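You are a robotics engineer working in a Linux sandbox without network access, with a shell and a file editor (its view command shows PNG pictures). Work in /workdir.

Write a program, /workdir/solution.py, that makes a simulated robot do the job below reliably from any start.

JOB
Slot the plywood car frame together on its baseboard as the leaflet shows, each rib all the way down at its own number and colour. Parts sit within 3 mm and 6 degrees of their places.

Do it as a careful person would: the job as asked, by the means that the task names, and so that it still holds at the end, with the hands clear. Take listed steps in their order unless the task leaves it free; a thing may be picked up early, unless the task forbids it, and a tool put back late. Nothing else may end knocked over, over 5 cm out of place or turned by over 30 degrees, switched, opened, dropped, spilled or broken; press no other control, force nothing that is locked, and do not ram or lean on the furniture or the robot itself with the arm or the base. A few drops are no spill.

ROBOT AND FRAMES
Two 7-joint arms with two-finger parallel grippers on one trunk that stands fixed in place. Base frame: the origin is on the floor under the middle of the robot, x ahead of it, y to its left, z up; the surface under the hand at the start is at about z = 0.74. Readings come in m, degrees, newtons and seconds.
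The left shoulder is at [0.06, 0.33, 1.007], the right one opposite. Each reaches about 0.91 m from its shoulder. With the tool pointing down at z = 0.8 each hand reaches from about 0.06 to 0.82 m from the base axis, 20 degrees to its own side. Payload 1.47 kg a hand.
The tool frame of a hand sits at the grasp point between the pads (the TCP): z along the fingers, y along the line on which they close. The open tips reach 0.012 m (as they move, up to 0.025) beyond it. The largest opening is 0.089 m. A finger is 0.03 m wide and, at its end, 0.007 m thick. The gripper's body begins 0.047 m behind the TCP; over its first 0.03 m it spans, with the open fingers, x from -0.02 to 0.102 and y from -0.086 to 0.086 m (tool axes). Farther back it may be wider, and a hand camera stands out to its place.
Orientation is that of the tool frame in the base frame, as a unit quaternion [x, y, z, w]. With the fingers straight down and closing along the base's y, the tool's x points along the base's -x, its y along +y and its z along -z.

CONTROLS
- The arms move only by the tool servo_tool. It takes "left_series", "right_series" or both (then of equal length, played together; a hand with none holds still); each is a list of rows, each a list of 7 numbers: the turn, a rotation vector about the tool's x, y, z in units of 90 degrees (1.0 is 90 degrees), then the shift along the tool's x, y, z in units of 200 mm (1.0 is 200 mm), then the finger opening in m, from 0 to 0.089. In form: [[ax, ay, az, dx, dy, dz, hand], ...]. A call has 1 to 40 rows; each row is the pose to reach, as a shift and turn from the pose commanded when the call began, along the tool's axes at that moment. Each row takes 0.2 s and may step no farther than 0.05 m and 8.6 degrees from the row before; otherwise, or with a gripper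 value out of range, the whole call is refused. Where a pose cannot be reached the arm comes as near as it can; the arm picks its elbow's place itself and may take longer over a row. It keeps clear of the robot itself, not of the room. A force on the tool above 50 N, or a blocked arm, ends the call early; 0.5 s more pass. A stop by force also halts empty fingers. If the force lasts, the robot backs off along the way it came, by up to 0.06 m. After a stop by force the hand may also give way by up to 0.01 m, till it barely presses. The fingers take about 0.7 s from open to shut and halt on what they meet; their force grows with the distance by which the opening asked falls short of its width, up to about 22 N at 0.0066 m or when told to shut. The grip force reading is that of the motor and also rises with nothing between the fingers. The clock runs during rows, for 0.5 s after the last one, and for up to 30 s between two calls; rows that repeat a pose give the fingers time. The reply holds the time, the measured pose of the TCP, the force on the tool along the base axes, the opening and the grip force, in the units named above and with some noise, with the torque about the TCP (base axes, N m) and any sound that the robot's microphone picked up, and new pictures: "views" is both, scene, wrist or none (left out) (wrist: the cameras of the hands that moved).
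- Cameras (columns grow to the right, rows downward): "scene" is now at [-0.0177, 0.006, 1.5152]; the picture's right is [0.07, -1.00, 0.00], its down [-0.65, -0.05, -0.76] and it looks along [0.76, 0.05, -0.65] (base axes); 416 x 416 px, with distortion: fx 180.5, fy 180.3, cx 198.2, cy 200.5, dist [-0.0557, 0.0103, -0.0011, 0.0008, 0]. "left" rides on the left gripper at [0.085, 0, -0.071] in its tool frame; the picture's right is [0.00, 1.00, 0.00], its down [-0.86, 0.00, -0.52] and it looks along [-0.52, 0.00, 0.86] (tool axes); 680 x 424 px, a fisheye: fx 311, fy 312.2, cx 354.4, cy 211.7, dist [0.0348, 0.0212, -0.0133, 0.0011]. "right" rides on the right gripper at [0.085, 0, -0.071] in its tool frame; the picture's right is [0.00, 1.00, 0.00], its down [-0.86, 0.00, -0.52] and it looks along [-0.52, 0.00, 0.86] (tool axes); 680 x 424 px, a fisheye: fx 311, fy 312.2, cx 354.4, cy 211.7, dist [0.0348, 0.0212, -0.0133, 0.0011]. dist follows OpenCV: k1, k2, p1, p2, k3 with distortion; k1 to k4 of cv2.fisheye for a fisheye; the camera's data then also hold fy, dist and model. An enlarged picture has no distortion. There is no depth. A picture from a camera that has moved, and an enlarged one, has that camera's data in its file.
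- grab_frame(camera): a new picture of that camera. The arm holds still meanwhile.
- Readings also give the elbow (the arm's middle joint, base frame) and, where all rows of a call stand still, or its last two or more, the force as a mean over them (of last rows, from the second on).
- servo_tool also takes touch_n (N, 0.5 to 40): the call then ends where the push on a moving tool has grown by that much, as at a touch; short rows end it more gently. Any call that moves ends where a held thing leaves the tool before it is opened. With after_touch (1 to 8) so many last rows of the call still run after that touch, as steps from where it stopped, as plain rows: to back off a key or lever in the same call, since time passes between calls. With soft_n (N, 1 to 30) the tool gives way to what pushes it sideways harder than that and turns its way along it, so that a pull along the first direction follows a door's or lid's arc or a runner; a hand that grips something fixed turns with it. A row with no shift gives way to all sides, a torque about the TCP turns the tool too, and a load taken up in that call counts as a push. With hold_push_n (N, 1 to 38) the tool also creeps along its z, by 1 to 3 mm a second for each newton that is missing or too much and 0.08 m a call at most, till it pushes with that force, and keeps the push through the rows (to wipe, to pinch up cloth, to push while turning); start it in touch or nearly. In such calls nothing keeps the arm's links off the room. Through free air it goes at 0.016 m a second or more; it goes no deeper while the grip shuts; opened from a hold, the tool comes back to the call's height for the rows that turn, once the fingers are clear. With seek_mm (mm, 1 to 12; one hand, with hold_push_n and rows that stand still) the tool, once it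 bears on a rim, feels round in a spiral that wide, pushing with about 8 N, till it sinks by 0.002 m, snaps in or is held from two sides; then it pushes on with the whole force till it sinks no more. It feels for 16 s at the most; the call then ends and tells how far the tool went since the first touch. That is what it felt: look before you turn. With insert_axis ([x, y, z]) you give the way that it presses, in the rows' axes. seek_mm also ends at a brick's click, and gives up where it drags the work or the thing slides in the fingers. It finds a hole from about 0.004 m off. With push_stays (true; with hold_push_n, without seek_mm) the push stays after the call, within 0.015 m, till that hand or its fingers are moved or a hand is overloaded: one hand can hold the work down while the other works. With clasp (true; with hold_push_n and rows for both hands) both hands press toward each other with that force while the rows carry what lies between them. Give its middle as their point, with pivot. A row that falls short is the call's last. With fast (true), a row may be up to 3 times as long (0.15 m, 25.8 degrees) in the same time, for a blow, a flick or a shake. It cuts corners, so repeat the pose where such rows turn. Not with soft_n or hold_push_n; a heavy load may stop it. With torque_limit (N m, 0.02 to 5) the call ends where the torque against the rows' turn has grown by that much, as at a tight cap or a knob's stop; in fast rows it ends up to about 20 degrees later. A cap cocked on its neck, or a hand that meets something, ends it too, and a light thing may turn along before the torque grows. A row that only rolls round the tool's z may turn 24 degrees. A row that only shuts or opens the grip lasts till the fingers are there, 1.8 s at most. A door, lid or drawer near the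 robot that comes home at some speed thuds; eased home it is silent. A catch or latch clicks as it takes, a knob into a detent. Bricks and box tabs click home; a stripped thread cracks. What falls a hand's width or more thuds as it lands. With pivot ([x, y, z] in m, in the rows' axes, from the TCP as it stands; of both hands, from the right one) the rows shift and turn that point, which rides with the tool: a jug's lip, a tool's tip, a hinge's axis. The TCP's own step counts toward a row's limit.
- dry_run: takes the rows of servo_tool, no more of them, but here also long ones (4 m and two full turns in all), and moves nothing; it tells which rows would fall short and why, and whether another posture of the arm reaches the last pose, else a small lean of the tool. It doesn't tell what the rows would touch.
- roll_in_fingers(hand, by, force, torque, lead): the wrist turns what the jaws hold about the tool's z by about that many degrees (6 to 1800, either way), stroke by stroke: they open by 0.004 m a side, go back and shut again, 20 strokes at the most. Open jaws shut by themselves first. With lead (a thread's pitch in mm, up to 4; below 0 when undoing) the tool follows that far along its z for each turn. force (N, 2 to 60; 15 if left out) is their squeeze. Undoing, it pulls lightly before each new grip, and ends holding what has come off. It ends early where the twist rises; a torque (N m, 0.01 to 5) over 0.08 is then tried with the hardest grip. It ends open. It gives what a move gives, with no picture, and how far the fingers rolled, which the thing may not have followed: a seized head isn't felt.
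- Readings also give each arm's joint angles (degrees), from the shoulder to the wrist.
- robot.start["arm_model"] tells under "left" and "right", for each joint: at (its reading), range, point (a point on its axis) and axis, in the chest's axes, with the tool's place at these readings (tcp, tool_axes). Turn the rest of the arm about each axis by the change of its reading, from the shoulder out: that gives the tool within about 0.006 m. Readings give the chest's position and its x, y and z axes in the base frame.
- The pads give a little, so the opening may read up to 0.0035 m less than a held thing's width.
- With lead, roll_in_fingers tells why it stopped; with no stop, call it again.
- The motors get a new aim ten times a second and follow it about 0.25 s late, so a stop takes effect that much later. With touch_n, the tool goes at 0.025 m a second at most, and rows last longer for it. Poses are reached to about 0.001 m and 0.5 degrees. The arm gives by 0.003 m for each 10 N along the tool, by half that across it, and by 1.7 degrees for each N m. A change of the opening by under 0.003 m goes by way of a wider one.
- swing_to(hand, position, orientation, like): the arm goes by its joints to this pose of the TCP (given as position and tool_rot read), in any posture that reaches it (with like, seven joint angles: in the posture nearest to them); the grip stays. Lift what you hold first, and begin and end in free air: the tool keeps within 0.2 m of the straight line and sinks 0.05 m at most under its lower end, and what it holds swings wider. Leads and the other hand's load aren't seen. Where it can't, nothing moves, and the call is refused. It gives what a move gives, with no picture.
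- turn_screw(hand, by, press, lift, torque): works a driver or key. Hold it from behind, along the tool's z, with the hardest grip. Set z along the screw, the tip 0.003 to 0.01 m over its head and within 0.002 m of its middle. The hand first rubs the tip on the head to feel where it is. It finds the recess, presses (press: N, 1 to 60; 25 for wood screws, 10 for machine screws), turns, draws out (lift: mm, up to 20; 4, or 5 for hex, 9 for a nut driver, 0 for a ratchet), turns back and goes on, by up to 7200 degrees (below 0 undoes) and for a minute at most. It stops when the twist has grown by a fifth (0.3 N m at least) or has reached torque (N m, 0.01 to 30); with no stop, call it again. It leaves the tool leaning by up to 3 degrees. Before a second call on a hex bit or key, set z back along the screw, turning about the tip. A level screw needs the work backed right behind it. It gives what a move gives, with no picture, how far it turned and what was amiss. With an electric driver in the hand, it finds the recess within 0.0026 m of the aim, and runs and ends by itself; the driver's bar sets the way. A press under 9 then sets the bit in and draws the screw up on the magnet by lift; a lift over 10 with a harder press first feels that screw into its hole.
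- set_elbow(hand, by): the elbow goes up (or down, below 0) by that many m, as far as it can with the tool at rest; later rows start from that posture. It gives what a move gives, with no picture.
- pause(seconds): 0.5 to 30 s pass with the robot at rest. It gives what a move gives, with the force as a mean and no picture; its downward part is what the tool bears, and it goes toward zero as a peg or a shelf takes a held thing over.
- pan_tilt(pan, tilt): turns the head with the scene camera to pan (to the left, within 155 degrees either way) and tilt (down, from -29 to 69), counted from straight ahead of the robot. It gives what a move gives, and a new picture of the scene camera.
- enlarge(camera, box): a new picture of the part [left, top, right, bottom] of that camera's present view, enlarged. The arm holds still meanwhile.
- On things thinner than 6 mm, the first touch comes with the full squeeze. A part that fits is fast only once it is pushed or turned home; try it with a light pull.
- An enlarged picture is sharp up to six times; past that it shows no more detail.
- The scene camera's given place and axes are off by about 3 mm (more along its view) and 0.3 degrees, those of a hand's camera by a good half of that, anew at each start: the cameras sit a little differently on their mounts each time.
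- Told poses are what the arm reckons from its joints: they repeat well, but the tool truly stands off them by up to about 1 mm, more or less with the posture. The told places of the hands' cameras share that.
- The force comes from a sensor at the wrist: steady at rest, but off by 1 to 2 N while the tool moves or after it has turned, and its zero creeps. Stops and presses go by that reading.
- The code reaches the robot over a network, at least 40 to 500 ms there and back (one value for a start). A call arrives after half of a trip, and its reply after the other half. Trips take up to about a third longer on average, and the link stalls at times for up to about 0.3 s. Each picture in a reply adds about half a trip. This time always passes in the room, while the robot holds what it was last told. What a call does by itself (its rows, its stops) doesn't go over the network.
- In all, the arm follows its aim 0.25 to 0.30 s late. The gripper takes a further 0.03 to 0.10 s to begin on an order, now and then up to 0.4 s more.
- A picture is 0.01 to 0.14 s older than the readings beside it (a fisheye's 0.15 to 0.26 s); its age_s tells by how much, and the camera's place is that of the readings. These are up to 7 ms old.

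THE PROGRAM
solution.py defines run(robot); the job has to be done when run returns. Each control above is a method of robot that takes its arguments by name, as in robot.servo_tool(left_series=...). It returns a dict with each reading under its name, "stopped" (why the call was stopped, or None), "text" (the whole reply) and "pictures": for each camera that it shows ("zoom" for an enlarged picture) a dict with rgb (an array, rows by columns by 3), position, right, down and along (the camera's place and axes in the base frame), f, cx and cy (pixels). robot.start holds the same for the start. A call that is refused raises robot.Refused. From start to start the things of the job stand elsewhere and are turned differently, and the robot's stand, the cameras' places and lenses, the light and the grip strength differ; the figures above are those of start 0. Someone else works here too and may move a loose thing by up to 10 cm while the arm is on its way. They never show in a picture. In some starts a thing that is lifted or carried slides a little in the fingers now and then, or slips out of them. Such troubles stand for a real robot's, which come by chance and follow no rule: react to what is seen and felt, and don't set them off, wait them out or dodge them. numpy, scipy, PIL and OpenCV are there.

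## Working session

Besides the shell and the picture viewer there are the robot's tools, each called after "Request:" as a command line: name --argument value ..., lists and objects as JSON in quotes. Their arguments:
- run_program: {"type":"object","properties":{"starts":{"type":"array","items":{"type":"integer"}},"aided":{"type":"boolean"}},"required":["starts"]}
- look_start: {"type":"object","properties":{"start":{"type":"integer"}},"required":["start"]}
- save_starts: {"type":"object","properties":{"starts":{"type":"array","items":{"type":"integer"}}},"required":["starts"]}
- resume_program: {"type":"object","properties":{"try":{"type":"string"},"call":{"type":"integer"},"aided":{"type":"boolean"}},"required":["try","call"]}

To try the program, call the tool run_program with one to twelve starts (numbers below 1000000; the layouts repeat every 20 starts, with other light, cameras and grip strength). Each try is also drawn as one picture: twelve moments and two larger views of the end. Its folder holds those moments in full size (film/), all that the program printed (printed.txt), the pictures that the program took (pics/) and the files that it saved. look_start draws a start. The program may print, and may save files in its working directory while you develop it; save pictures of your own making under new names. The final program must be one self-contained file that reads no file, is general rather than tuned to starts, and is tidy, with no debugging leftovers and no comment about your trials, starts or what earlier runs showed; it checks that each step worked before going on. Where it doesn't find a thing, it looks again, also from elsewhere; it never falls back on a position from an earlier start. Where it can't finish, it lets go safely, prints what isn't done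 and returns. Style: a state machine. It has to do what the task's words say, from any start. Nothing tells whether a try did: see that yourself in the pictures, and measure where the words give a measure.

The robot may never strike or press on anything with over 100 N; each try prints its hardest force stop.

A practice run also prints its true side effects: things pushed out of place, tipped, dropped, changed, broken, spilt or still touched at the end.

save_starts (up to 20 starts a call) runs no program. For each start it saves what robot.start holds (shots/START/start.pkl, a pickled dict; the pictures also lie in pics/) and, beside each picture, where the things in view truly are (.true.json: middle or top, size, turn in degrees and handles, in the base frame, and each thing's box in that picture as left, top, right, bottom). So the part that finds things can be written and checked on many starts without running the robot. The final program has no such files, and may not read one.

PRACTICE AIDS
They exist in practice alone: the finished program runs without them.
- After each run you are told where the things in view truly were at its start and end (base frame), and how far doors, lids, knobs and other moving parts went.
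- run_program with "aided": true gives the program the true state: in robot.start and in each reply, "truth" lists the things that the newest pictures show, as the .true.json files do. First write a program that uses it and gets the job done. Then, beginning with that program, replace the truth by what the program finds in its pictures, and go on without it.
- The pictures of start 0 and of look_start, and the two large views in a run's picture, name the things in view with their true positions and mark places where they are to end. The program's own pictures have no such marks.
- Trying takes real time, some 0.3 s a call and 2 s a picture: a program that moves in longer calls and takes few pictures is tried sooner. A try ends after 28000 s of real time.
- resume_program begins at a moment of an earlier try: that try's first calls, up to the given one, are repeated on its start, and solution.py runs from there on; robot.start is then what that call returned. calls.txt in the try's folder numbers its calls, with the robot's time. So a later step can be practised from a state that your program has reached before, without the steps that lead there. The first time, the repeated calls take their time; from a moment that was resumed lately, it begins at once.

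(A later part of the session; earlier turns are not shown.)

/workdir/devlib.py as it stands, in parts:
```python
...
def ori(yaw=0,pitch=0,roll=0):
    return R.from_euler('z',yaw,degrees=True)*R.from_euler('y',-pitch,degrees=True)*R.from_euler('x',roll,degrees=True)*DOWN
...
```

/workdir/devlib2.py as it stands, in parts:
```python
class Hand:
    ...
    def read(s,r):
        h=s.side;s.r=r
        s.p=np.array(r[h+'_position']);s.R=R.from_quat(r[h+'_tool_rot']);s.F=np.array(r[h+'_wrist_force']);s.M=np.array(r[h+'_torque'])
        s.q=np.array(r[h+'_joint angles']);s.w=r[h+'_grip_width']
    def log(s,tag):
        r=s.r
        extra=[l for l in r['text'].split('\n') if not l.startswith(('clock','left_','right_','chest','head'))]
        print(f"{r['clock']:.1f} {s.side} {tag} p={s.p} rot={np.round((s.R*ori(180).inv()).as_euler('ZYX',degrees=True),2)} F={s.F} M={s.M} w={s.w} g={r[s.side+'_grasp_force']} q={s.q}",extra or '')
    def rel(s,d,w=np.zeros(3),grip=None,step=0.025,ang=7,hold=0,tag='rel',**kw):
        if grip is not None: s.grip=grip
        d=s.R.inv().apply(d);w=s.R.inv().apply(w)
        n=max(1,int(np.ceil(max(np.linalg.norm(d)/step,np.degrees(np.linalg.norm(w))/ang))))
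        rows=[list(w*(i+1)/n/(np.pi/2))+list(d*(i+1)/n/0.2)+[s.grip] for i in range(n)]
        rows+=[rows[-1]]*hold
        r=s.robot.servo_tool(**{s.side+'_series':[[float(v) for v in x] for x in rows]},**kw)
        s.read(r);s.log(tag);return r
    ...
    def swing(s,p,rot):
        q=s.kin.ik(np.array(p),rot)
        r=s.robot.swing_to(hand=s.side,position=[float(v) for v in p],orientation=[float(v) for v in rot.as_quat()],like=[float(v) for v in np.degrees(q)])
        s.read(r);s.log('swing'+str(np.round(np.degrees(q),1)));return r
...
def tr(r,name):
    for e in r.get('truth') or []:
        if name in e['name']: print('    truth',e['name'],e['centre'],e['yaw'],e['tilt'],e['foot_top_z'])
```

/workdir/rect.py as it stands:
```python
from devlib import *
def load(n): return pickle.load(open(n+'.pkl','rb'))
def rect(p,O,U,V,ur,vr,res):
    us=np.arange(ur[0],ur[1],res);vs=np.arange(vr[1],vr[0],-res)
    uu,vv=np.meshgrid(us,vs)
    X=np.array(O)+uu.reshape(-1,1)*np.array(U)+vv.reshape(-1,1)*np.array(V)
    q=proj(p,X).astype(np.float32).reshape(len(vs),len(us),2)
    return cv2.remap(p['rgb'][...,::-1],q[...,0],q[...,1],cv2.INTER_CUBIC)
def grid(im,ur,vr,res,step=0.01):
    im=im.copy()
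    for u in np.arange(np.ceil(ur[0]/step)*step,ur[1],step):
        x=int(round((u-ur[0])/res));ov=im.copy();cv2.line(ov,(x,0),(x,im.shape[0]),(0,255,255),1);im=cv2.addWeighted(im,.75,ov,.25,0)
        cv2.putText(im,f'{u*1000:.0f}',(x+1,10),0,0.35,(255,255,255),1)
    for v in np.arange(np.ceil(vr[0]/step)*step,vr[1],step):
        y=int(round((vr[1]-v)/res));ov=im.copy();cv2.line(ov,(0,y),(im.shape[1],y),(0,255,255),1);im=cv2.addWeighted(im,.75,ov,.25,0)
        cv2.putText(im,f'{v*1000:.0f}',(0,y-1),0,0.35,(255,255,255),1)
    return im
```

```bash
cd /workdir && python3 -c "
from rect import *
d='runs/006_start3/'
for n in ['left_pre','left_held','left_hover','right_pre','right_held','right_hover','right_out','red_pre','orange_pre']:
    p=load(d+n);print(n,[(e['name'][:6],e['centre'],e['tilt']) for e in p['truth'] if e['name'][:4] in('blue','teal','yell')])
f=lambda n:cv2.imread(d+n+'.png')
p=load(d+'red_pre')
Rt=R.from_quat(p['rot']).as_matrix()
ur=(-0.07,0.07);vr=(-0.03,0.07);res=0.0002
a=grid(rect(p,p['tcp']+Rt[:,0]*0.013,Rt[:,1],-Rt[:,2],ur,vr,res),ur,vr,res)
a=cv2.resize(a,(680,424*1)) if 0 else a[:424,10:690]
cv2.imwrite('v/a.png',np.vstack([np.hstack([f('left_pre'),f('left_hover')]),np.hstack([f('red_pre'),f('red_held')]),np.hstack([f('green_hover'),f('green_out')])]))
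g=rect(p,p['tcp']+Rt[:,0]*0.013,Rt[:,1],-Rt[:,2],ur,vr,res)
g=(255*(g/255.)**0.5).astype(np.uint8)
cv2.imwrite('v/b.png',grid(g,ur,vr,res))
"
```

```text
left_pre [('yellow', [0.585, -0.24, 0.784], 0), ('teal t', [0.585, -0.285, 0.8], 0), ('blue t', [0.585, 0.25, 0.797], 0)]
left_held [('yellow', [0.585, -0.24, 0.784], 0), ('teal t', [0.585, -0.285, 0.8], 0), ('blue t', [0.585, 0.25, 0.797], 0)]
left_hover [('yellow', [0.585, -0.24, 0.784], 0), ('teal t', [0.585, -0.285, 0.8], 0), ('blue t', [0.531, 0.215, 0.772], 81)]
right_pre [('yellow', [0.585, -0.24, 0.784], 0), ('teal t', [0.585, -0.285, 0.8], 0), ('blue t', [0.531, 0.215, 0.772], 81)]
right_held [('yellow', [0.585, -0.24, 0.784], 0), ('teal t', [0.585, -0.285, 0.8], 0), ('blue t', [0.531, 0.215, 0.772], 81)]
right_hover [('yellow', [0.536, -0.236, 0.784], 8), ('teal t', [0.541, -0.28, 0.8], 7), ('blue t', [0.531, 0.215, 0.772], 81)]
right_out [('yellow', [0.536, -0.236, 0.784], 8), ('teal t', [0.541, -0.279, 0.8], 7), ('blue t', [0.531, 0.215, 0.772], 81)]
red_pre [('yellow', [0.536, -0.236, 0.784], 8), ('teal t', [0.541, -0.279, 0.8], 7), ('blue t', [0.531, 0.215, 0.772], 81)]
orange_pre [('yellow', [0.536, -0.236, 0.784], 8), ('teal t', [0.541, -0.279, 0.8], 8), ('blue t', [0.531, 0.215, 0.772], 81)]
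```

View /workdir/v/a.png

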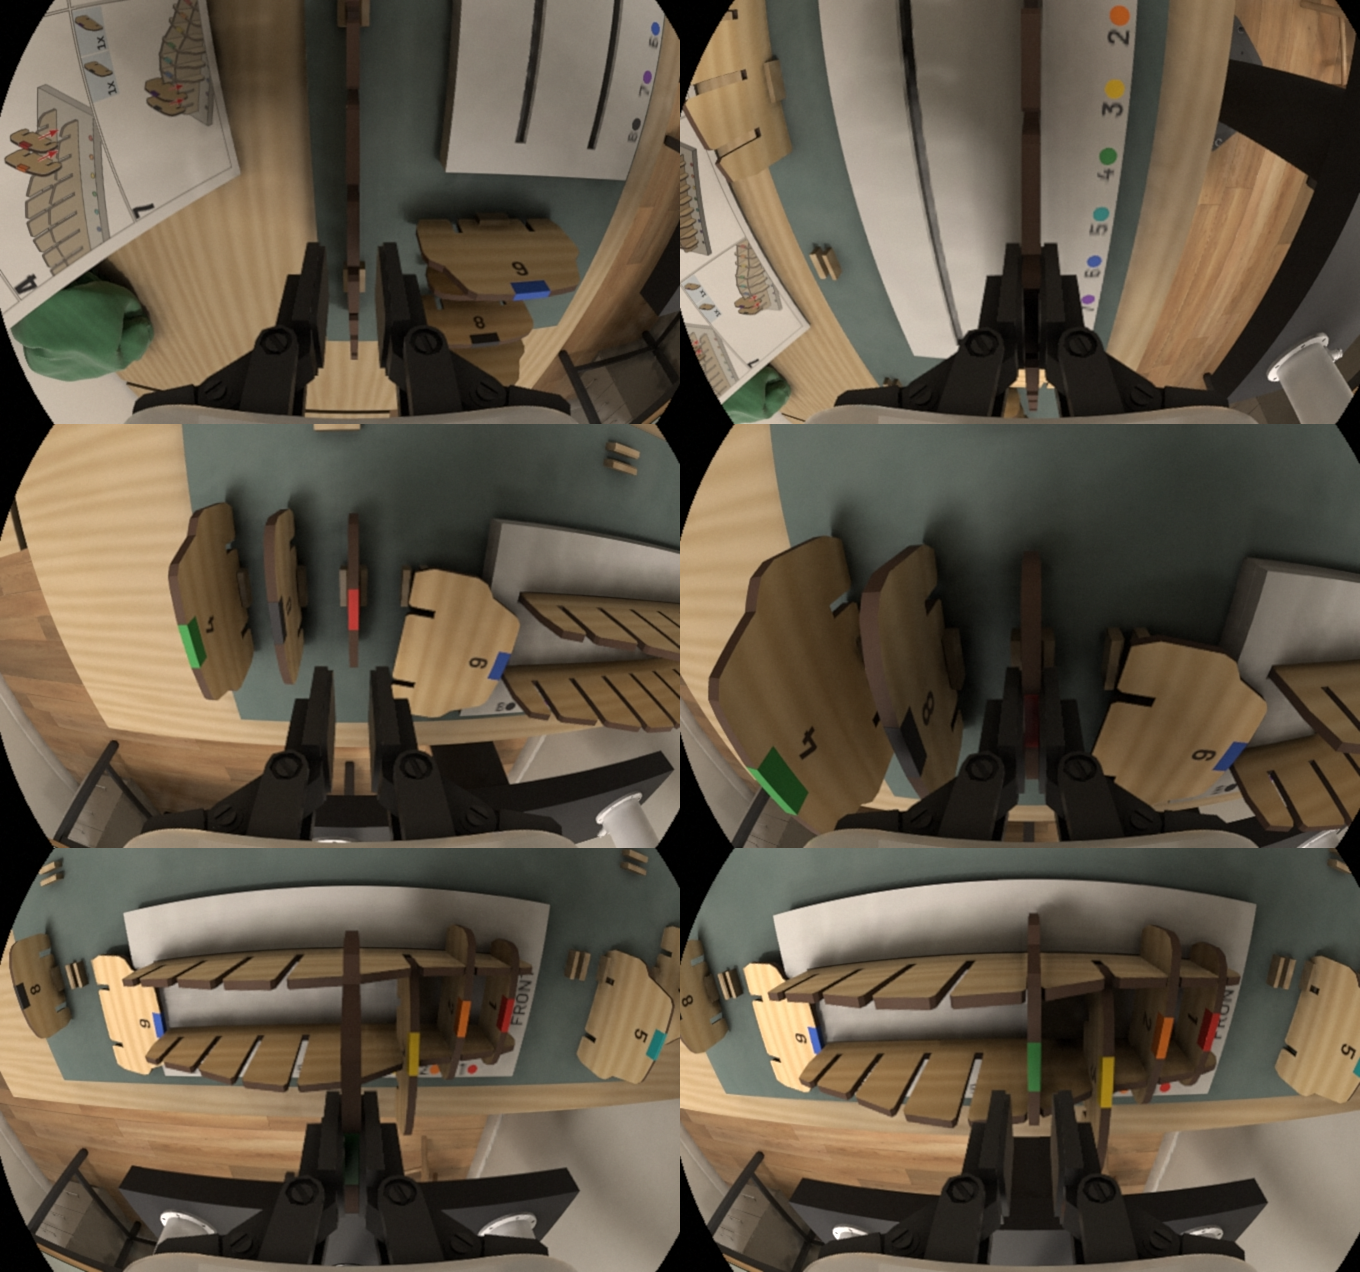

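View /workdir/v/b.png

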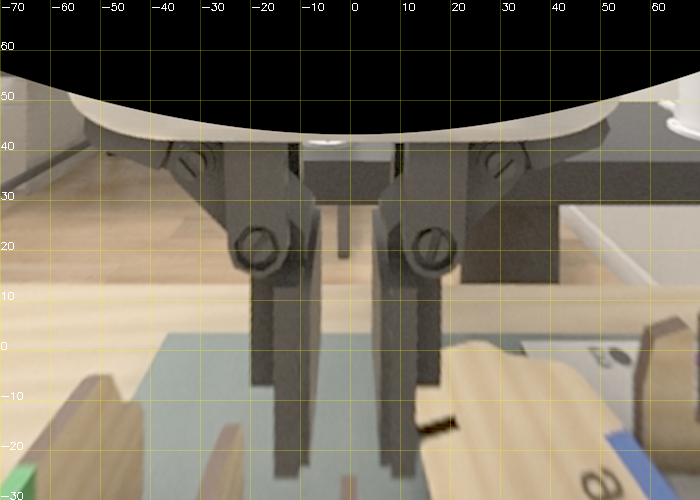

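```bash
cd /workdir && cat devlib.py kin.py devlib2.py > solution.py; cat >> solution.py <<'E'
def run(robot):
    np.set_printoptions(precision=4,suppress=True,linewidth=200)
    L=Hand(robot,'left')
    T={e['name']:e for e in robot.start['truth']}
    bx,by=T['grooved baseboard']['centre'][:2]
    o=ori(90)
    L.swing([bx+0.153,by+0.19,0.90],o)
    for i in range(2):
        L.read(robot.pause(seconds=0.5));L.log('pause')
    for d in (1,1,1,-1,-1,-1,-1,1): L.rel([d*0.0004,0,0],tag=f'x{d}',grip=0.02)
    for d in (1,1,1,-1,-1,-1,-1,1): L.rel([0,0,0],[0,0,d*np.radians(0.2)],tag=f'yaw{d}')
    L.rel([0,0,-0.052],step=0.015)
    L.rel([0,0,0],grip=0.0,tag='close')
    L.rel([0,0,0.115],step=0.025)
    tr(L.r,'profile')
    L.rel([-0.187,-0.19,0],step=0.04)
    tr(L.r,'profile')
    L.read(robot.pause(seconds=0.5));L.log('pause')
    L.rel([0,0,-0.088],step=0.03)
    L.read(robot.pause(seconds=0.5));L.log('pause')
    L.rel([0,0,-0.022],step=0.005,touch_n=4)
    print(L.r['text'])
    L.rel([0,0,-0.006],step=0.002,hold=2,tag='push')
    L.rel([0,0,0.009],step=0.003,hold=2,tag='pull')
    L.rel([0,0,0.003],step=0.003,hold=2,tag='pull')
    tr(L.r,'profile')
    L.rel([0.002,0,0],hold=2,tag='side')
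    L.rel([0.002,0,0],hold=2,tag='side')
    L.rel([-0.004,0.002,0],hold=2,tag='along')
    L.rel([0,0.002,0],hold=2,tag='along')
    L.rel([0,0.002,0],hold=2,tag='along')
    L.rel([0,0.002,0],hold=2,tag='along')
    tr(L.r,'base')
    r=robot.dry_run(left_series=[[0,0,0,0,0,-0.2,0],[0,0,0,0,-2.0,-0.5,0]])
    print({k:v for k,v in r.items() if k!='truth'})
E
```

```text
(no output)
```

Request:
run_program --starts '[3,6]' --aided true

```text
start 3: the program ran to its end; ended at 44 s after 37 calls; force stops 0; side effects: sb rail0 is still touched; picture: runs/007_start3/film.png
truly, at the start (base frame, m): side profile middle [0.703, 0.195, 0.803], turned -90.0 degrees; side profile middle [0.703, -0.185, 0.803], turned -90.0 degrees; red taped rib middle [0.585, 0.295, 0.775], turned 0.0 degrees; orange taped rib middle [0.585, -0.33, 0.78], turned 0.0 degrees; yellow taped rib middle [0.585, -0.24, 0.784], turned 0.0 degrees; green taped rib middle [0.585, 0.385, 0.796], turned 0.0 degrees; teal taped rib middle [0.585, -0.285, 0.8], turned 0.0 degrees; blue taped rib middle [0.585, 0.25, 0.797], turned 0.0 degrees; purple taped rib middle [0.585, -0.375, 0.789], turned 0.0 degrees; black taped rib middle [0.585, 0.34, 0.784], turned 0.0 degrees; grooved baseboard middle [0.55, 0.005, 0.762], turned -90.0 degrees; frame board middle [0.585, 0.005, 0.752], turned -90.0 degrees
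truly, at the end (base frame, m): side profile middle [0.517, 0.009, 0.823], turned -90.0 degrees; side profile middle [0.703, -0.185, 0.803], turned -90.0 degrees; red taped rib middle [0.585, 0.295, 0.775], turned 0.0 degrees; orange taped rib middle [0.585, -0.33, 0.78], turned 0.0 degrees; yellow taped rib middle [0.585, -0.24, 0.784], turned 0.0 degrees; green taped rib middle [0.585, 0.385, 0.796], turned 0.0 degrees; teal taped rib middle [0.585, -0.285, 0.8], turned 0.0 degrees; blue taped rib middle [0.585, 0.25, 0.797], turned 0.0 degrees; purple taped rib middle [0.585, -0.375, 0.789], turned 0.0 degrees; black taped rib middle [0.585, 0.34, 0.784], turned 0.0 degrees; grooved baseboard middle [0.55, 0.007, 0.762], turned -90.0 degrees; frame board middle [0.585, 0.005, 0.752], turned -90.0 degrees; frame leaflet middle [0.908, 0.006, 0.873], turned -85.0 degrees
 turn about the tool's z of: [150.0, -260.0]"]
35.0 left pull p=[0.5165 0.0051 0.8629] rot=[-90.   0.   0.] F=[-0.2  0.5 -0.8] M=[-0.06  0.06  0.02] w=0.0059 g=27.1 q=[ 27.6  23.7   8.9 103.8  -4.4  52.9 -51.6] ["left joints allow a turn about the tool's z of: [150.0, -260.0]"]
36.5 left pull p=[0.5164 0.0048 0.8655] rot=[-90.    -0.16   0.  ] F=[-0.2  0.7 -1.3] M=[-0.1   0.04  0.01] w=0.0059 g=27.1 q=[ 27.6  23.4   8.9 103.6  -4.4  53.2 -51.6] ["left joints allow a turn about the tool's z of: [150.0, -240.0]"]
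    truth side profile [0.516, 0.005, 0.82] -90.0 0 [0.769, 0.871]
    truth side profile [0.703, -0.185, 0.803] -90.0 0 [0.752, 0.853]
37.7 left side p=[0.5176 0.0047 0.8657] rot=[-90.     0.08  -0.41] F=[-2.3  0.3 -1.3] M=[-0.01  0.28  0.04] w=0.0059 g=27.9 q=[ 27.4  23.9   9.  102.9  -4.2  53.9 -51.9] ["left joints allow a turn about the tool's z of: [150.0, -260.0]"]
39.1 left side p=[0.5186 0.0046 0.8655] rot=[-90.     0.08  -0.73] F=[-4.4  0.6  0.3] M=[0.09 0.34 0.07] w=0.0059 g=27.2 q=[ 27.4  24.3   9.  102.2  -4.1  54.5 -52. ] ["left joints allow a turn about the tool's z of: [150.0, -260.0]"]
40.4 left along p=[0.5168 0.0056 0.8665] rot=[-90.    -0.24  -0.08] F=[-1.2 -1.7  0.1] M=[-0.17  0.13  0.02] w=0.0059 g=27.2 q=[ 27.3  23.4   9.  103.6  -4.1  53.3 -52. ] ["left joints allow a turn about the tool's z of: [150.0, -240.0]"]
41.7 left along p=[0.5167 0.006  0.8674] rot=[-90.16  -0.65   0.  ] F=[-0.8 -4.2  0.3] M=[-0.29  0.13  0.08] w=0.0059 g=27.3 q=[ 27.1  23.    9.1 104.1  -3.8  52.9 -52.3] ["left joints allow a turn about the tool's z of: [150.0, -240.0]"]
43.0 left along p=[0.5163 0.0069 0.8679] rot=[-90.16  -0.73   0.08] F=[-0.9 -6.   0.7] M=[-0.3   0.1   0.08] w=0.0059 g=26.8 q=[ 26.9  22.7   9.2 104.4  -3.7  52.7 -52.5] ["left joints allow a turn about the tool's z of: [150.0, -240.0]"]
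44.2 left along p=[0.5167 0.0091 0.8685] rot=[-90.08  -0.73   0.08] F=[-0.6 -5.9  1.2] M=[-0.29  0.15  0.06] w=0.0059 g=27.3 q=[ 26.7  22.5   9.2 104.7  -3.7  52.6 -52.7] ["left joints allow a turn about the tool's z of: [130.0, -240.0]"]
    truth grooved baseboard [0.55, 0.007, 0.762] -90.0 0 [0.752, 0.772]
{'stopped': None, 'text': 'left hand would fall short: row 2 (row 2: the arm is stretched; short by 0.233 m and 0.0 degrees; no clear posture reaches the last pose from here)', 'left hand would fall short': 'row 2 (row 2: the arm is stretched; short by 0.233 m and 0.0 degrees; no clear posture reaches the last pose from here)', 'pictures': {}}

start 6: the program ran to its end; ended at 40 s after 37 calls; force stops 0; side effects: sb rail0 is still touched; picture: runs/007_start6/film.png
truly, at the start (base frame, m): side profile middle [0.703, 0.195, 0.803], turned -90.0 degrees; side profile middle [0.703, -0.185, 0.803], turned -90.0 degrees; red taped rib middle [0.585, 0.295, 0.775], turned 0.0 degrees; orange taped rib middle [0.585, -0.33, 0.78], turned 0.0 degrees; yellow taped rib middle [0.585, -0.24, 0.784], turned 0.0 degrees; green taped rib middle [0.585, 0.385, 0.796], turned 0.0 degrees; teal taped rib middle [0.585, -0.285, 0.8], turned 0.0 degrees; blue taped rib middle [0.585, 0.25, 0.797], turned 0.0 degrees; purple taped rib middle [0.585, -0.375, 0.789], turned 0.0 degrees; black taped rib middle [0.585, 0.34, 0.784], turned 0.0 degrees; grooved baseboard middle [0.55, 0.005, 0.762], turned -90.0 degrees; frame board middle [0.585, 0.005, 0.752], turned -90.0 degrees
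truly, at the end (base frame, m): side profile middle [0.516, 0.009, 0.823], turned -90.0 degrees; side profile middle [0.703, -0.185, 0.803], turned -90.0 degrees; red taped rib middle [0.585, 0.295, 0.775], turned 0.0 degrees; orange taped rib middle [0.585, -0.33, 0.78], turned 0.0 degrees; yellow taped rib middle [0.585, -0.24, 0.784], turned 0.0 degrees; green taped rib middle [0.585, 0.385, 0.796], turned 0.0 degrees; teal taped rib middle [0.585, -0.285, 0.8], turned 0.0 degrees; blue taped rib middle [0.585, 0.25, 0.797], turned 0.0 degrees; purple taped rib middle [0.585, -0.375, 0.789], turned 0.0 degrees; black taped rib middle [0.585, 0.34, 0.784], turned 0.0 degrees; grooved baseboard middle [0.55, 0.007, 0.762], turned -90.0 degrees; frame board middle [0.585, 0.005, 0.752], turned -90.0 degrees; frame leaflet middle [0.878, -0.035, 0.873], turned -92.0 degrees
joints allow a turn about the tool's z of: [150.0, -260.0]"]
31.9 left pull p=[0.5163 0.005  0.8626] rot=[-90.     0.08  -0.08] F=[-0.2  0.3 -0.9] M=[-0.06 -0.02 -0.01] w=0.006 g=21.4 q=[ 27.7  23.7   8.8 103.8  -4.3  52.9 -51.7] ["left joints allow a turn about the tool's z of: [150.0, -260.0]"]
33.3 left pull p=[0.5164 0.0049 0.8664] rot=[-90.    -0.08   0.08] F=[ 0.  -0.1 -1. ] M=[0. 0. 0.] w=0.006 g=21.1 q=[ 27.6  23.4   8.8 103.6  -4.3  53.4 -51.7] ["left joints allow a turn about the tool's z of: [150.0, -240.0]"]
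    truth side profile [0.516, 0.005, 0.821] -90.0 0 [0.77, 0.872]
    truth side profile [0.703, -0.185, 0.803] -90.0 0 [0.752, 0.853]
34.5 left side p=[0.5178 0.0047 0.8661] rot=[-90.     0.    -0.49] F=[-2.3 -0.2 -0.5] M=[0.02 0.2  0.02] w=0.006 g=21.2 q=[ 27.5  23.9   8.9 102.8  -4.1  54.  -51.9] ["left joints allow a turn about the tool's z of: [150.0, -240.0]"]
35.7 left side p=[0.5185 0.0045 0.866 ] rot=[-90.     0.    -0.65] F=[-3.2  0.1  0.3] M=[0.03 0.31 0.03] w=0.006 g=21.6 q=[ 27.5  24.2   8.9 102.4  -4.   54.3 -52. ] ["left joints allow a turn about the tool's z of: [150.0, -260.0]"]
36.8 left along p=[0.5159 0.0062 0.8664] rot=[-90.16  -0.32   0.  ] F=[ 0.1 -2.7 -0.4] M=[-0.14 -0.03 -0.03] w=0.006 g=21.5 q=[ 27.4  23.1   8.9 104.   -4.   53.  -52.1] ["left joints allow a turn about the tool's z of: [150.0, -240.0]"]
38.0 left along p=[0.5159 0.0066 0.8676] rot=[-90.16  -0.65   0.  ] F=[-0.2 -4.4 -0.1] M=[-0.3   0.01  0.02] w=0.006 g=21.2 q=[ 27.1  22.8   9.  104.4  -3.7  52.8 -52.4] ["left joints allow a turn about the tool's z of: [150.0, -240.0]"]
39.2 left along p=[0.5161 0.0071 0.8684] rot=[-90.08  -0.81   0.16] F=[-0.3 -6.   0.6] M=[-0.35  0.03  0.04] w=0.006 g=21.5 q=[ 27.   22.6   9.1 104.6  -3.6  52.6 -52.6] ["left joints allow a turn about the tool's z of: [130.0, -240.0]"]
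40.4 left along p=[0.5162 0.0095 0.8687] rot=[-90.16  -0.73   0.08] F=[-0.3 -6.   1.1] M=[-0.28  0.01  0.03] w=0.006 g=21.7 q=[ 26.8  22.4   9.  104.8  -3.7  52.6 -52.7] ["left joints allow a turn about the tool's z of: [130.0, -240.0]"]
    truth grooved baseboard [0.55, 0.007, 0.762] -90.0 0 [0.752, 0.772]
{'stopped': None, 'text': 'left hand would fall short: row 2 (row 2: the arm is stretched; short by 0.232 m and 0.0 degrees; no clear posture reaches the last pose from here)', 'left hand would fall short': 'row 2 (row 2: the arm is stretched; short by 0.232 m and 0.0 degrees; no clear posture reaches the last pose from here)', 'pictures': {}}
```

```bash
cd /workdir; ls runs; for r in runs/007* runs/008*; do sed -e 's/\["[a-z]* joints allow[^"]*"\]//' -e 's/  */ /g' -e 's/ g=[0-9.]*//' $r/printed.txt | grep -v '^right\|^left\|^chest\|^head' | cut -c1-400; done
```

```text
002_start1
003_start1
004_start1
005_start3
006_start3
007_start3
007_start6
2.5 left swing[ 11.9 41.4 0. 68.8 -0. 69.9 -78.1] p=[0.7036 0.1949 0.9 ] rot=[-90. -0.08 0.08] F=[-0.6 -2.4 1.6] M=[ 0.37 -0.1 0. ] w=0.0889 q=[ 11.4 41.4 0.8 68.8 -0.5 69.7 -77.9] 
3.6 left pause p=[0.7033 0.195 0.8998] rot=[-90. -0.08 0.08] F=[-0.9 -2.2 1.4] M=[ 0.33 -0.14 0. ] w=0.0889 q=[ 11.4 41.3 0.8 68.9 -0.5 69.7 -77.9] 
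4.7 left pause p=[0.7033 0.195 0.8997] rot=[-90. -0.08 0.08] F=[-1.1 -2. 1.3] M=[ 0.31 -0.17 -0.01] w=0.0889 q=[ 11.4 41.3 0.8 68.9 -0.5 69.7 -77.9] 
6.2 left x1 p=[0.7033 0.1949 0.8998] rot=[-90. -0.08 0.08] F=[-0.9 -2.3 1.2] M=[ 0.34 -0.14 -0.01] w=0.0196 q=[ 11.4 41.3 0.8 68.9 -0.5 69.7 -77.9] 
7.1 left x1 p=[0.7033 0.1949 0.8998] rot=[-90. -0.08 0.08] F=[-1. -2.2 1.2] M=[ 0.34 -0.16 -0.01] w=0.0196 q=[ 11.4 41.3 0.8 68.9 -0.5 69.7 -77.9] 
8.0 left x1 p=[0.7042 0.1948 0.8995] rot=[-90. -0.08 0.08] F=[-0.5 -2.3 1.5] M=[ 0.35 -0.08 0. ] w=0.0196 q=[ 11.4 41.6 0.8 68.5 -0.5 69.9 -77.9] 
8.9 left x-1 p=[0.7042 0.1948 0.8996] rot=[-90. -0.08 0.08] F=[-0.8 -2.2 1.5] M=[ 0.33 -0.12 0. ] w=0.0196 q=[ 11.4 41.6 0.8 68.5 -0.5 69.9 -77.9] 
9.8 left x-1 p=[0.7031 0.1948 0.8998] rot=[-90. -0.08 0.08] F=[-0.9 -2.3 1.6] M=[ 0.36 -0.13 -0.01] w=0.0196 q=[ 11.4 41.3 0.8 68.9 -0.5 69.7 -77.9] 
10.7 left x-1 p=[0.7031 0.1948 0.8997] rot=[-90. -0.08 0.08] F=[-0.7 -1.9 1.5] M=[ 0.29 -0.11 -0.01] w=0.0196 q=[ 11.4 41.3 0.8 68.9 -0.5 69.7 -77.9] 
11.5 left x-1 p=[0.7023 0.1948 0.8999] rot=[-90. -0.08 0.08] F=[-0.7 -2.2 1.2] M=[ 0.34 -0.1 0. ] w=0.0196 q=[ 11.4 41. 0.8 69.4 -0.5 69.5 -77.9] 
12.4 left x1 p=[0.7033 0.195 0.8999] rot=[-90. -0.08 0.08] F=[-0.9 -2.1 1.4] M=[ 0.33 -0.13 0. ] w=0.0196 q=[ 11.4 41.3 0.8 68.9 -0.5 69.7 -77.9] 
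13.3 left yaw1 p=[0.7032 0.195 0.9 ] rot=[-90. -0.08 0.08] F=[-0.8 -2.2 1.5] M=[ 0.34 -0.13 0.01] w=0.0196 q=[ 11.4 41.3 0.8 69. -0.5 69.7 -77.9] 
14.2 left yaw1 p=[0.7032 0.195 0.9 ] rot=[-89.51 -0. 0.16] F=[-1. -2.4 1.4] M=[ 0.37 -0.16 0. ] w=0.0196 q=[ 11.4 41.3 0.7 69. -0.5 69.7 -77.4] 
15.1 left yaw1 p=[0.7032 0.195 0.9 ] rot=[-89.51 -0. 0.16] F=[-0.7 -2.5 1.5] M=[ 0.38 -0.11 0. ] w=0.0196 q=[ 11.4 41.3 0.7 69. -0.5 69.7 -77.4] 
15.9 left yaw-1 p=[0.7032 0.195 0.9 ] rot=[-89.51 -0. 0.16] F=[-0.6 -2.4 1.4] M=[ 0.37 -0.09 0. ] w=0.0196 q=[ 11.4 41.3 0.7 69. -0.5 69.7 -77.4] 
16.8 left yaw-1 p=[0.7032 0.195 0.9 ] rot=[-89.51 -0. 0.16] F=[-0.5 -2.2 1.4] M=[ 0.34 -0.07 0. ] w=0.0196 q=[ 11.4 41.3 0.7 69. -0.5 69.7 -77.4] 
17.7 left yaw-1 p=[0.7032 0.195 0.9 ] rot=[-90.16 0. 0.16] F=[-0.8 -2.2 1.8] M=[ 0.33 -0.11 0. ] w=0.0196 q=[ 11.4 41.3 0.8 69. -0.5 69.7 -77.9] 
18.6 left yaw-1 p=[0.7032 0.195 0.9 ] rot=[-90. 0. 0.16] F=[-0.8 -2.3 1.8] M=[ 0.34 -0.11 0. ] w=0.0196 q=[ 11.4 41.3 0.8 69. -0.5 69.7 -77.9] 
19.4 left yaw1 p=[0.7032 0.195 0.9 ] rot=[-90. 0. 0.16] F=[-0.9 -2.3 1.7] M=[ 0.35 -0.12 0. ] w=0.0196 q=[ 11.4 41.3 0.8 69. -0.5 69.7 -77.9] 
20.9 left rel p=[0.7025 0.1945 0.8484] rot=[-90. 0. 0.16] F=[-0.8 -2.1 1.8] M=[ 0.33 -0.11 -0.02] w=0.0196 q=[ 11.2 43.7 1. 73.5 -0.8 62.7 -77.8] 
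22.2 left close p=[0.7025 0.1946 0.848 ] rot=[-90. 0. 0.16] F=[-0.5 -2.3 1.5] M=[ 0.36 -0.09 0.02] w=0.0059 q=[ 11.2 43.7 1. 73.6 -0.8 62.7 -77.7] 
23.9 left rel p=[0.703 0.1951 0.9623] rot=[-90.16 0. 0. ] F=[-0.7 -2.3 0.1] M=[ 0.35 -0.1 -0.01] w=0.0059 q=[ 10.9 40.5 1.7 60.1 -1. 79.5 -77.7] 
 truth side profile [0.703, 0.196, 0.917] -90.0 0 [0.866, 0.968]
 truth side profile [0.703, -0.185, 0.803] -90.0 0 [0.752, 0.853]
25.9 left rel p=[0.5167 0.0046 0.9636] rot=[-90. 0. 0.16] F=[-0.5 -2.1 1.1] M=[ 0.32 -0.08 -0.01] w=0.0059 q=[ 27.9 17.7 8.9 95.1 -3. 67.3 -52.5] 
 truth side profile [0.517, 0.005, 0.918] -90.0 0 [0.867, 0.969]
 truth side profile [0.703, -0.185, 0.803] -90.0 0 [0.752, 0.853]
27.1 left pause p=[0.5167 0.0043 0.9631] rot=[-90. -0.16 0. ] F=[-0.8 -2.5 0.6] M=[ 0.37 -0.12 -0.01] w=0.0059 q=[ 27.8 17.8 8.9 95. -2.9 67.3 -52.6] 
28.3 left rel p=[0.5175 0.004 0.8757] rot=[-90. -0.08 0.08] F=[-0.8 -2.6 0.9] M=[ 0.38 -0.13 -0.01] w=0.0059 q=[ 27.7 22.8 8.8 102.9 -4.2 54.5 -51.8] 
29.5 left pause p=[0.5168 0.0042 0.8752] rot=[-90. -0.16 0. ] F=[-0.8 -2.6 0.6] M=[ 0.39 -0.13 0. ] w=0.0059 q=[ 27.7 22.8 8.8 102.9 -4.2 54.6 -51.8] 
31.2 left rel p=[0.5164 0.005 0.8601] rot=[-90. 0. 0.] F=[-0.2 0.1 0.1] M=[0.02 0.04 0.03] w=0.0059 q=[ 27.7 23.9 8.8 104. -4.5 52.5 -51.6] ["left joints allow a turn about the tool's z of: [150.0, -260.0]", "stopped in row 5 (left hand): the force on the tool changed by as much as was asked; the commanded pose now lies on the row's line, as far along as the tool got"]
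clock: 31.2
stopped in row 5 (left hand): the force on the tool changed by as much as was asked; the commanded pose now lies on the row's line, as far along as the tool got
33.1 left push p=[0.517 0.005 0.86 ] rot=[-90. 0. -0.16] F=[-3.3 3.5 9.8] M=[0.02 0.31 0.02] w=0.0059 q=[ 27.6 24.1 8.8 103.6 -4.4 52.7 -51.7] 
35.0 left pull p=[0.5165 0.0051 0.8629] rot=[-90. 0. 0.] F=[-0.2 0.5 -0.8] M=[-0.06 0.06 0.02] w=0.0059 q=[ 27.6 23.7 8.9 103.8 -4.4 52.9 -51.6] 
36.5 left pull p=[0.5164 0.0048 0.8655] rot=[-90. -0.16 0. ] F=[-0.2 0.7 -1.3] M=[-0.1 0.04 0.01] w=0.0059 q=[ 27.6 23.4 8.9 103.6 -4.4 53.2 -51.6] 
 truth side profile [0.516, 0.005, 0.82] -90.0 0 [0.769, 0.871]
 truth side profile [0.703, -0.185, 0.803] -90.0 0 [0.752, 0.853]
37.7 left side p=[0.5176 0.0047 0.8657] rot=[-90. 0.08 -0.41] F=[-2.3 0.3 -1.3] M=[-0.01 0.28 0.04] w=0.0059 q=[ 27.4 23.9 9. 102.9 -4.2 53.9 -51.9] 
39.1 left side p=[0.5186 0.0046 0.8655] rot=[-90. 0.08 -0.73] F=[-4.4 0.6 0.3] M=[0.09 0.34 0.07] w=0.0059 q=[ 27.4 24.3 9. 102.2 -4.1 54.5 -52. ] 
40.4 left along p=[0.5168 0.0056 0.8665] rot=[-90. -0.24 -0.08] F=[-1.2 -1.7 0.1] M=[-0.17 0.13 0.02] w=0.0059 q=[ 27.3 23.4 9. 103.6 -4.1 53.3 -52. ] 
41.7 left along p=[0.5167 0.006 0.8674] rot=[-90.16 -0.65 0. ] F=[-0.8 -4.2 0.3] M=[-0.29 0.13 0.08] w=0.0059 q=[ 27.1 23. 9.1 104.1 -3.8 52.9 -52.3] 
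43.0 left along p=[0.5163 0.0069 0.8679] rot=[-90.16 -0.73 0.08] F=[-0.9 -6. 0.7] M=[-0.3 0.1 0.08] w=0.0059 q=[ 26.9 22.7 9.2 104.4 -3.7 52.7 -52.5] 
44.2 left along p=[0.5167 0.0091 0.8685] rot=[-90.08 -0.73 0.08] F=[-0.6 -5.9 1.2] M=[-0.29 0.15 0.06] w=0.0059 q=[ 26.7 22.5 9.2 104.7 -3.7 52.6 -52.7] 
 truth grooved baseboard [0.55, 0.007, 0.762] -90.0 0 [0.752, 0.772]
{'stopped': None, 'text': 'left hand would fall short: row 2 (row 2: the arm is stretched; short by 0.233 m and 0.0 degrees; no clear posture reaches the last pose from here)', 'left hand would fall short': 'row 2 (row 2: the arm is stretched; short by 0.233 m and 0.0 degrees; no clear posture reaches the last pose from here)', 'pictures': {}}
2.2 left swing[ 11.9 41.4 0. 68.9 -0. 69.8 -78.2] p=[0.7034 0.1953 0.8998] rot=[-90.16 0. 0. ] F=[-0.5 0. 0.3] M=[-0.03 -0.08 0.03] w=0.0888 q=[ 11.4 41.4 0.7 68.7 -0.4 69.9 -78. ] 
3.3 left pause p=[0.703 0.1954 0.9002] rot=[-90. 0.08 -0.08] F=[-0.4 -0.1 0.5] M=[-0.02 -0.06 0.04] w=0.0888 q=[ 11.4 41.3 0.6 68.9 -0.4 69.8 -78. ] 
4.3 left pause p=[0.703 0.1954 0.9001] rot=[-90. 0.08 -0.08] F=[-0.1 -0.1 0.5] M=[-0.02 -0.02 0.04] w=0.0888 q=[ 11.4 41.3 0.6 68.9 -0.4 69.8 -78. ] 
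5.7 left x1 p=[0.7037 0.1953 0.8999] rot=[-90. 0.08 -0.08] F=[-0.3 0.2 0.4] M=[-0.07 -0.07 0.03] w=0.02 q=[ 11.4 41.6 0.6 68.5 -0.4 70. -78. ] 
6.5 left x1 p=[0.7037 0.1953 0.9 ] rot=[-90. 0.08 -0.08] F=[-0.4 0. 0.3] M=[-0.04 -0.08 0.04] w=0.02 q=[ 11.4 41.6 0.6 68.5 -0.4 70. -78. ] 
7.2 left x1 p=[0.7037 0.1953 0.9 ] rot=[-90. 0.08 -0.08] F=[-0.4 0.2 0.4] M=[-0.08 -0.07 0.04] w=0.02 q=[ 11.4 41.6 0.6 68.5 -0.4 70. -78. ] 
8.0 left x-1 p=[0.7037 0.1953 0.9 ] rot=[-90. 0.08 -0.08] F=[-0.4 0.2 0.5] M=[-0.07 -0.07 0.03] w=0.02 q=[ 11.4 41.6 0.6 68.5 -0.4 70. -78. ] 
8.8 left x-1 p=[0.7037 0.1953 0.9 ] rot=[-90. 0.08 -0.08] F=[-0.5 0.3 0.5] M=[-0.09 -0.08 0.03] w=0.02 q=[ 11.4 41.6 0.6 68.5 -0.4 70. -78. ] 
9.6 left x-1 p=[0.7029 0.1952 0.9001] rot=[-90. 0. 0.] F=[-0.5 0. 0.5] M=[-0.03 -0.08 0.03] w=0.02 q=[ 11.4 41.3 0.6 68.9 -0.4 69.8 -78. ] 
10.3 left x-1 p=[0.7028 0.1952 0.8997] rot=[-90. 0.08 -0.08] F=[-0.5 0. 0.6] M=[-0.04 -0.08 0.03] w=0.02 q=[ 11.4 41.3 0.6 68.9 -0.4 69.8 -78. ] 
11.1 left x1 p=[0.7028 0.1952 0.8998] rot=[-90. 0.08 -0.08] F=[-0.4 0. 0.6] M=[-0.04 -0.07 0.03] w=0.02 q=[ 11.4 41.3 0.6 68.9 -0.4 69.8 -78. ] 
11.9 left yaw1 p=[0.7028 0.1952 0.8998] rot=[-90. 0.08 -0.08] F=[-0.4 0.1 0.6] M=[-0.04 -0.08 0.03] w=0.02 q=[ 11.4 41.3 0.6 68.9 -0.4 69.8 -78. ] 
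12.7 left yaw1 p=[0.7028 0.1952 0.8998] rot=[-89.51 -0.08 -0.08] F=[-0.4 0.1 0.3] M=[-0.04 -0.08 0.03] w=0.02 q=[ 11.5 41.3 0.5 68.9 -0.3 69.8 -77.5] 
13.5 left yaw1 p=[0.7028 0.1952 0.8998] rot=[-89.51 -0.08 -0.08] F=[-0.4 -0.1 0.4] M=[-0.02 -0.08 0.04] w=0.02 q=[ 11.5 41.3 0.5 68.9 -0.3 69.8 -77.5] 
14.2 left yaw-1 p=[0.7028 0.1952 0.8998] rot=[-89.51 -0.08 -0.08] F=[-0.3 -0.2 0.4] M=[ 0. -0.06 0.04] w=0.02 q=[ 11.5 41.3 0.5 68.9 -0.3 69.8 -77.5] 
15.0 left yaw-1 p=[0.7028 0.1952 0.8998] rot=[-89.51 -0.08 -0.08] F=[-0.3 -0.1 0.5] M=[-0.01 -0.06 0.03] w=0.02 q=[ 11.5 41.3 0.5 68.9 -0.3 69.8 -77.5] 
15.8 left yaw-1 p=[0.7028 0.1952 0.8998] rot=[-90. 0.08 -0.08] F=[-0.3 0. 0.5] M=[-0.04 -0.05 0.04] w=0.02 q=[ 11.4 41.3 0.6 68.9 -0.4 69.8 -78. ] 
16.6 left yaw-1 p=[0.7028 0.1952 0.8998] rot=[-90. 0.08 -0.08] F=[-0.4 0. 0.5] M=[-0.04 -0.06 0.03] w=0.02 q=[ 11.4 41.3 0.6 68.9 -0.4 69.8 -78. ] 
17.3 left yaw1 p=[0.7028 0.1952 0.8998] rot=[-90. 0.08 -0.08] F=[-0.3 0. 0.5] M=[-0.04 -0.06 0.03] w=0.02 q=[ 11.4 41.3 0.6 68.9 -0.4 69.8 -78. ] 
18.7 left rel p=[0.7028 0.195 0.8479] rot=[-90. 0.08 -0.08] F=[-0.3 -0.2 0.9] M=[-0.01 -0.06 0.03] w=0.02 q=[ 11.2 43.9 0.9 73.1 -0.6 63. -77.8] 
19.9 left close p=[0.7028 0.1951 0.8479] rot=[-90. 0.08 -0.08] F=[-0.7 0. 0.4] M=[-0.03 -0.04 0.02] w=0.006 q=[ 11.2 43.9 0.9 73.1 -0.6 63.1 -77.9] 
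21.4 left rel p=[0.7028 0.1952 0.9626] rot=[-90. 0. -0.16] F=[-0.4 -0.1 -0.7] M=[-0.03 -0.06 0.02] w=0.006 q=[ 10.9 40.6 1.5 59.8 -0.9 79.8 -77.8] 
 truth side profile [0.703, 0.195, 0.917] -90.0 0 [0.867, 0.968]
 truth side profile [0.703, -0.185, 0.803] -90.0 0 [0.752, 0.853]
23.6 left rel p=[0.5155 0.005 0.9631] rot=[-90. -0.08 -0.08] F=[-0.2 -0.1 -0.2] M=[-0.04 -0.03 0.03] w=0.006 q=[ 27.9 17.6 8.8 95.3 -2.8 67.3 -52.7] 
 truth side profile [0.515, 0.005, 0.917] -90.0 0 [0.867, 0.968]
 truth side profile [0.703, -0.185, 0.803] -90.0 0 [0.752, 0.853]
24.6 left pause p=[0.5156 0.0051 0.9626] rot=[-90. 0.08 -0.08] F=[-0.4 0.1 -0.3] M=[-0.05 -0.07 0.03] w=0.006 q=[ 27.9 17.6 8.8 95.4 -2.8 67.2 -52.6] 
25.9 left rel p=[0.5157 0.0054 0.874 ] rot=[-90. -0.08 -0.08] F=[-0.5 0. -0.2] M=[-0.04 -0.09 0.04] w=0.006 q=[ 27.7 22.7 8.7 103.2 -4. 54.4 -51.8] 
27.0 left pause p=[0.5157 0.0052 0.8743] rot=[-90. -0.08 -0.08] F=[-0.5 -0.2 -0.3] M=[-0.01 -0.09 0.04] w=0.006 q=[ 27.8 22.7 8.7 103.2 -4. 54.5 -51.8] 
28.6 left rel p=[0.516 0.0049 0.8599] rot=[-90. 0.08 -0.08] F=[-0.1 -0.2 0.5] M=[-0.01 0.03 -0.02] w=0.006 q=[ 27.8 23.9 8.7 103.9 -4.3 52.6 -51.7] ["left joints allow a turn about the tool's z of: [150.0, -260.0]", "stopped in row 5 (left hand): the force on the tool changed by as much as was asked; the commanded pose now lies on the row's line, as far along as the tool got"]
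clock: 28.6
stopped in row 5 (left hand): the force on the tool changed by as much as was asked; the commanded pose now lies on the row's line, as far along as the tool got
30.4 left push p=[0.5167 0.0044 0.8602] rot=[-90. -0.08 0.08] F=[-1.7 1.2 9. ] M=[ 0.04 0.17 -0.01] w=0.006 q=[ 27.7 24. 8.7 103.8 -4.4 52.5 -51.6] 
31.9 left pull p=[0.5163 0.005 0.8626] rot=[-90. 0.08 -0.08] F=[-0.2 0.3 -0.9] M=[-0.06 -0.02 -0.01] w=0.006 q=[ 27.7 23.7 8.8 103.8 -4.3 52.9 -51.7] 
33.3 left pull p=[0.5164 0.0049 0.8664] rot=[-90. -0.08 0.08] F=[ 0. -0.1 -1. ] M=[0. 0. 0.] w=0.006 q=[ 27.6 23.4 8.8 103.6 -4.3 53.4 -51.7] 
 truth side profile [0.516, 0.005, 0.821] -90.0 0 [0.77, 0.872]
 truth side profile [0.703, -0.185, 0.803] -90.0 0 [0.752, 0.853]
34.5 left side p=[0.5178 0.0047 0.8661] rot=[-90. 0. -0.49] F=[-2.3 -0.2 -0.5] M=[0.02 0.2 0.02] w=0.006 q=[ 27.5 23.9 8.9 102.8 -4.1 54. -51.9] 
35.7 left side p=[0.5185 0.0045 0.866 ] rot=[-90. 0. -0.65] F=[-3.2 0.1 0.3] M=[0.03 0.31 0.03] w=0.006 q=[ 27.5 24.2 8.9 102.4 -4. 54.3 -52. ] 
36.8 left along p=[0.5159 0.0062 0.8664] rot=[-90.16 -0.32 0. ] F=[ 0.1 -2.7 -0.4] M=[-0.14 -0.03 -0.03] w=0.006 q=[ 27.4 23.1 8.9 104. -4. 53. -52.1] 
38.0 left along p=[0.5159 0.0066 0.8676] rot=[-90.16 -0.65 0. ] F=[-0.2 -4.4 -0.1] M=[-0.3 0.01 0.02] w=0.006 q=[ 27.1 22.8 9. 104.4 -3.7 52.8 -52.4] 
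39.2 left along p=[0.5161 0.0071 0.8684] rot=[-90.08 -0.81 0.16] F=[-0.3 -6. 0.6] M=[-0.35 0.03 0.04] w=0.006 q=[ 27. 22.6 9.1 104.6 -3.6 52.6 -52.6] 
40.4 left along p=[0.5162 0.0095 0.8687] rot=[-90.16 -0.73 0.08] F=[-0.3 -6. 1.1] M=[-0.28 0.01 0.03] w=0.006 q=[ 26.8 22.4 9. 104.8 -3.7 52.6 -52.7] 
 truth grooved baseboard [0.55, 0.007, 0.762] -90.0 0 [0.752, 0.772]
{'stopped': None, 'text': 'left hand would fall short: row 2 (row 2: the arm is stretched; short by 0.232 m and 0.0 degrees; no clear posture reaches the last pose from here)', 'left hand would fall short': 'row 2 (row 2: the arm is stretched; short by 0.232 m and 0.0 degrees; no clear posture reaches the last pose from here)', 'pictures': {}}sed: can't read runs/008*/printed.txt: No such file or directory
```

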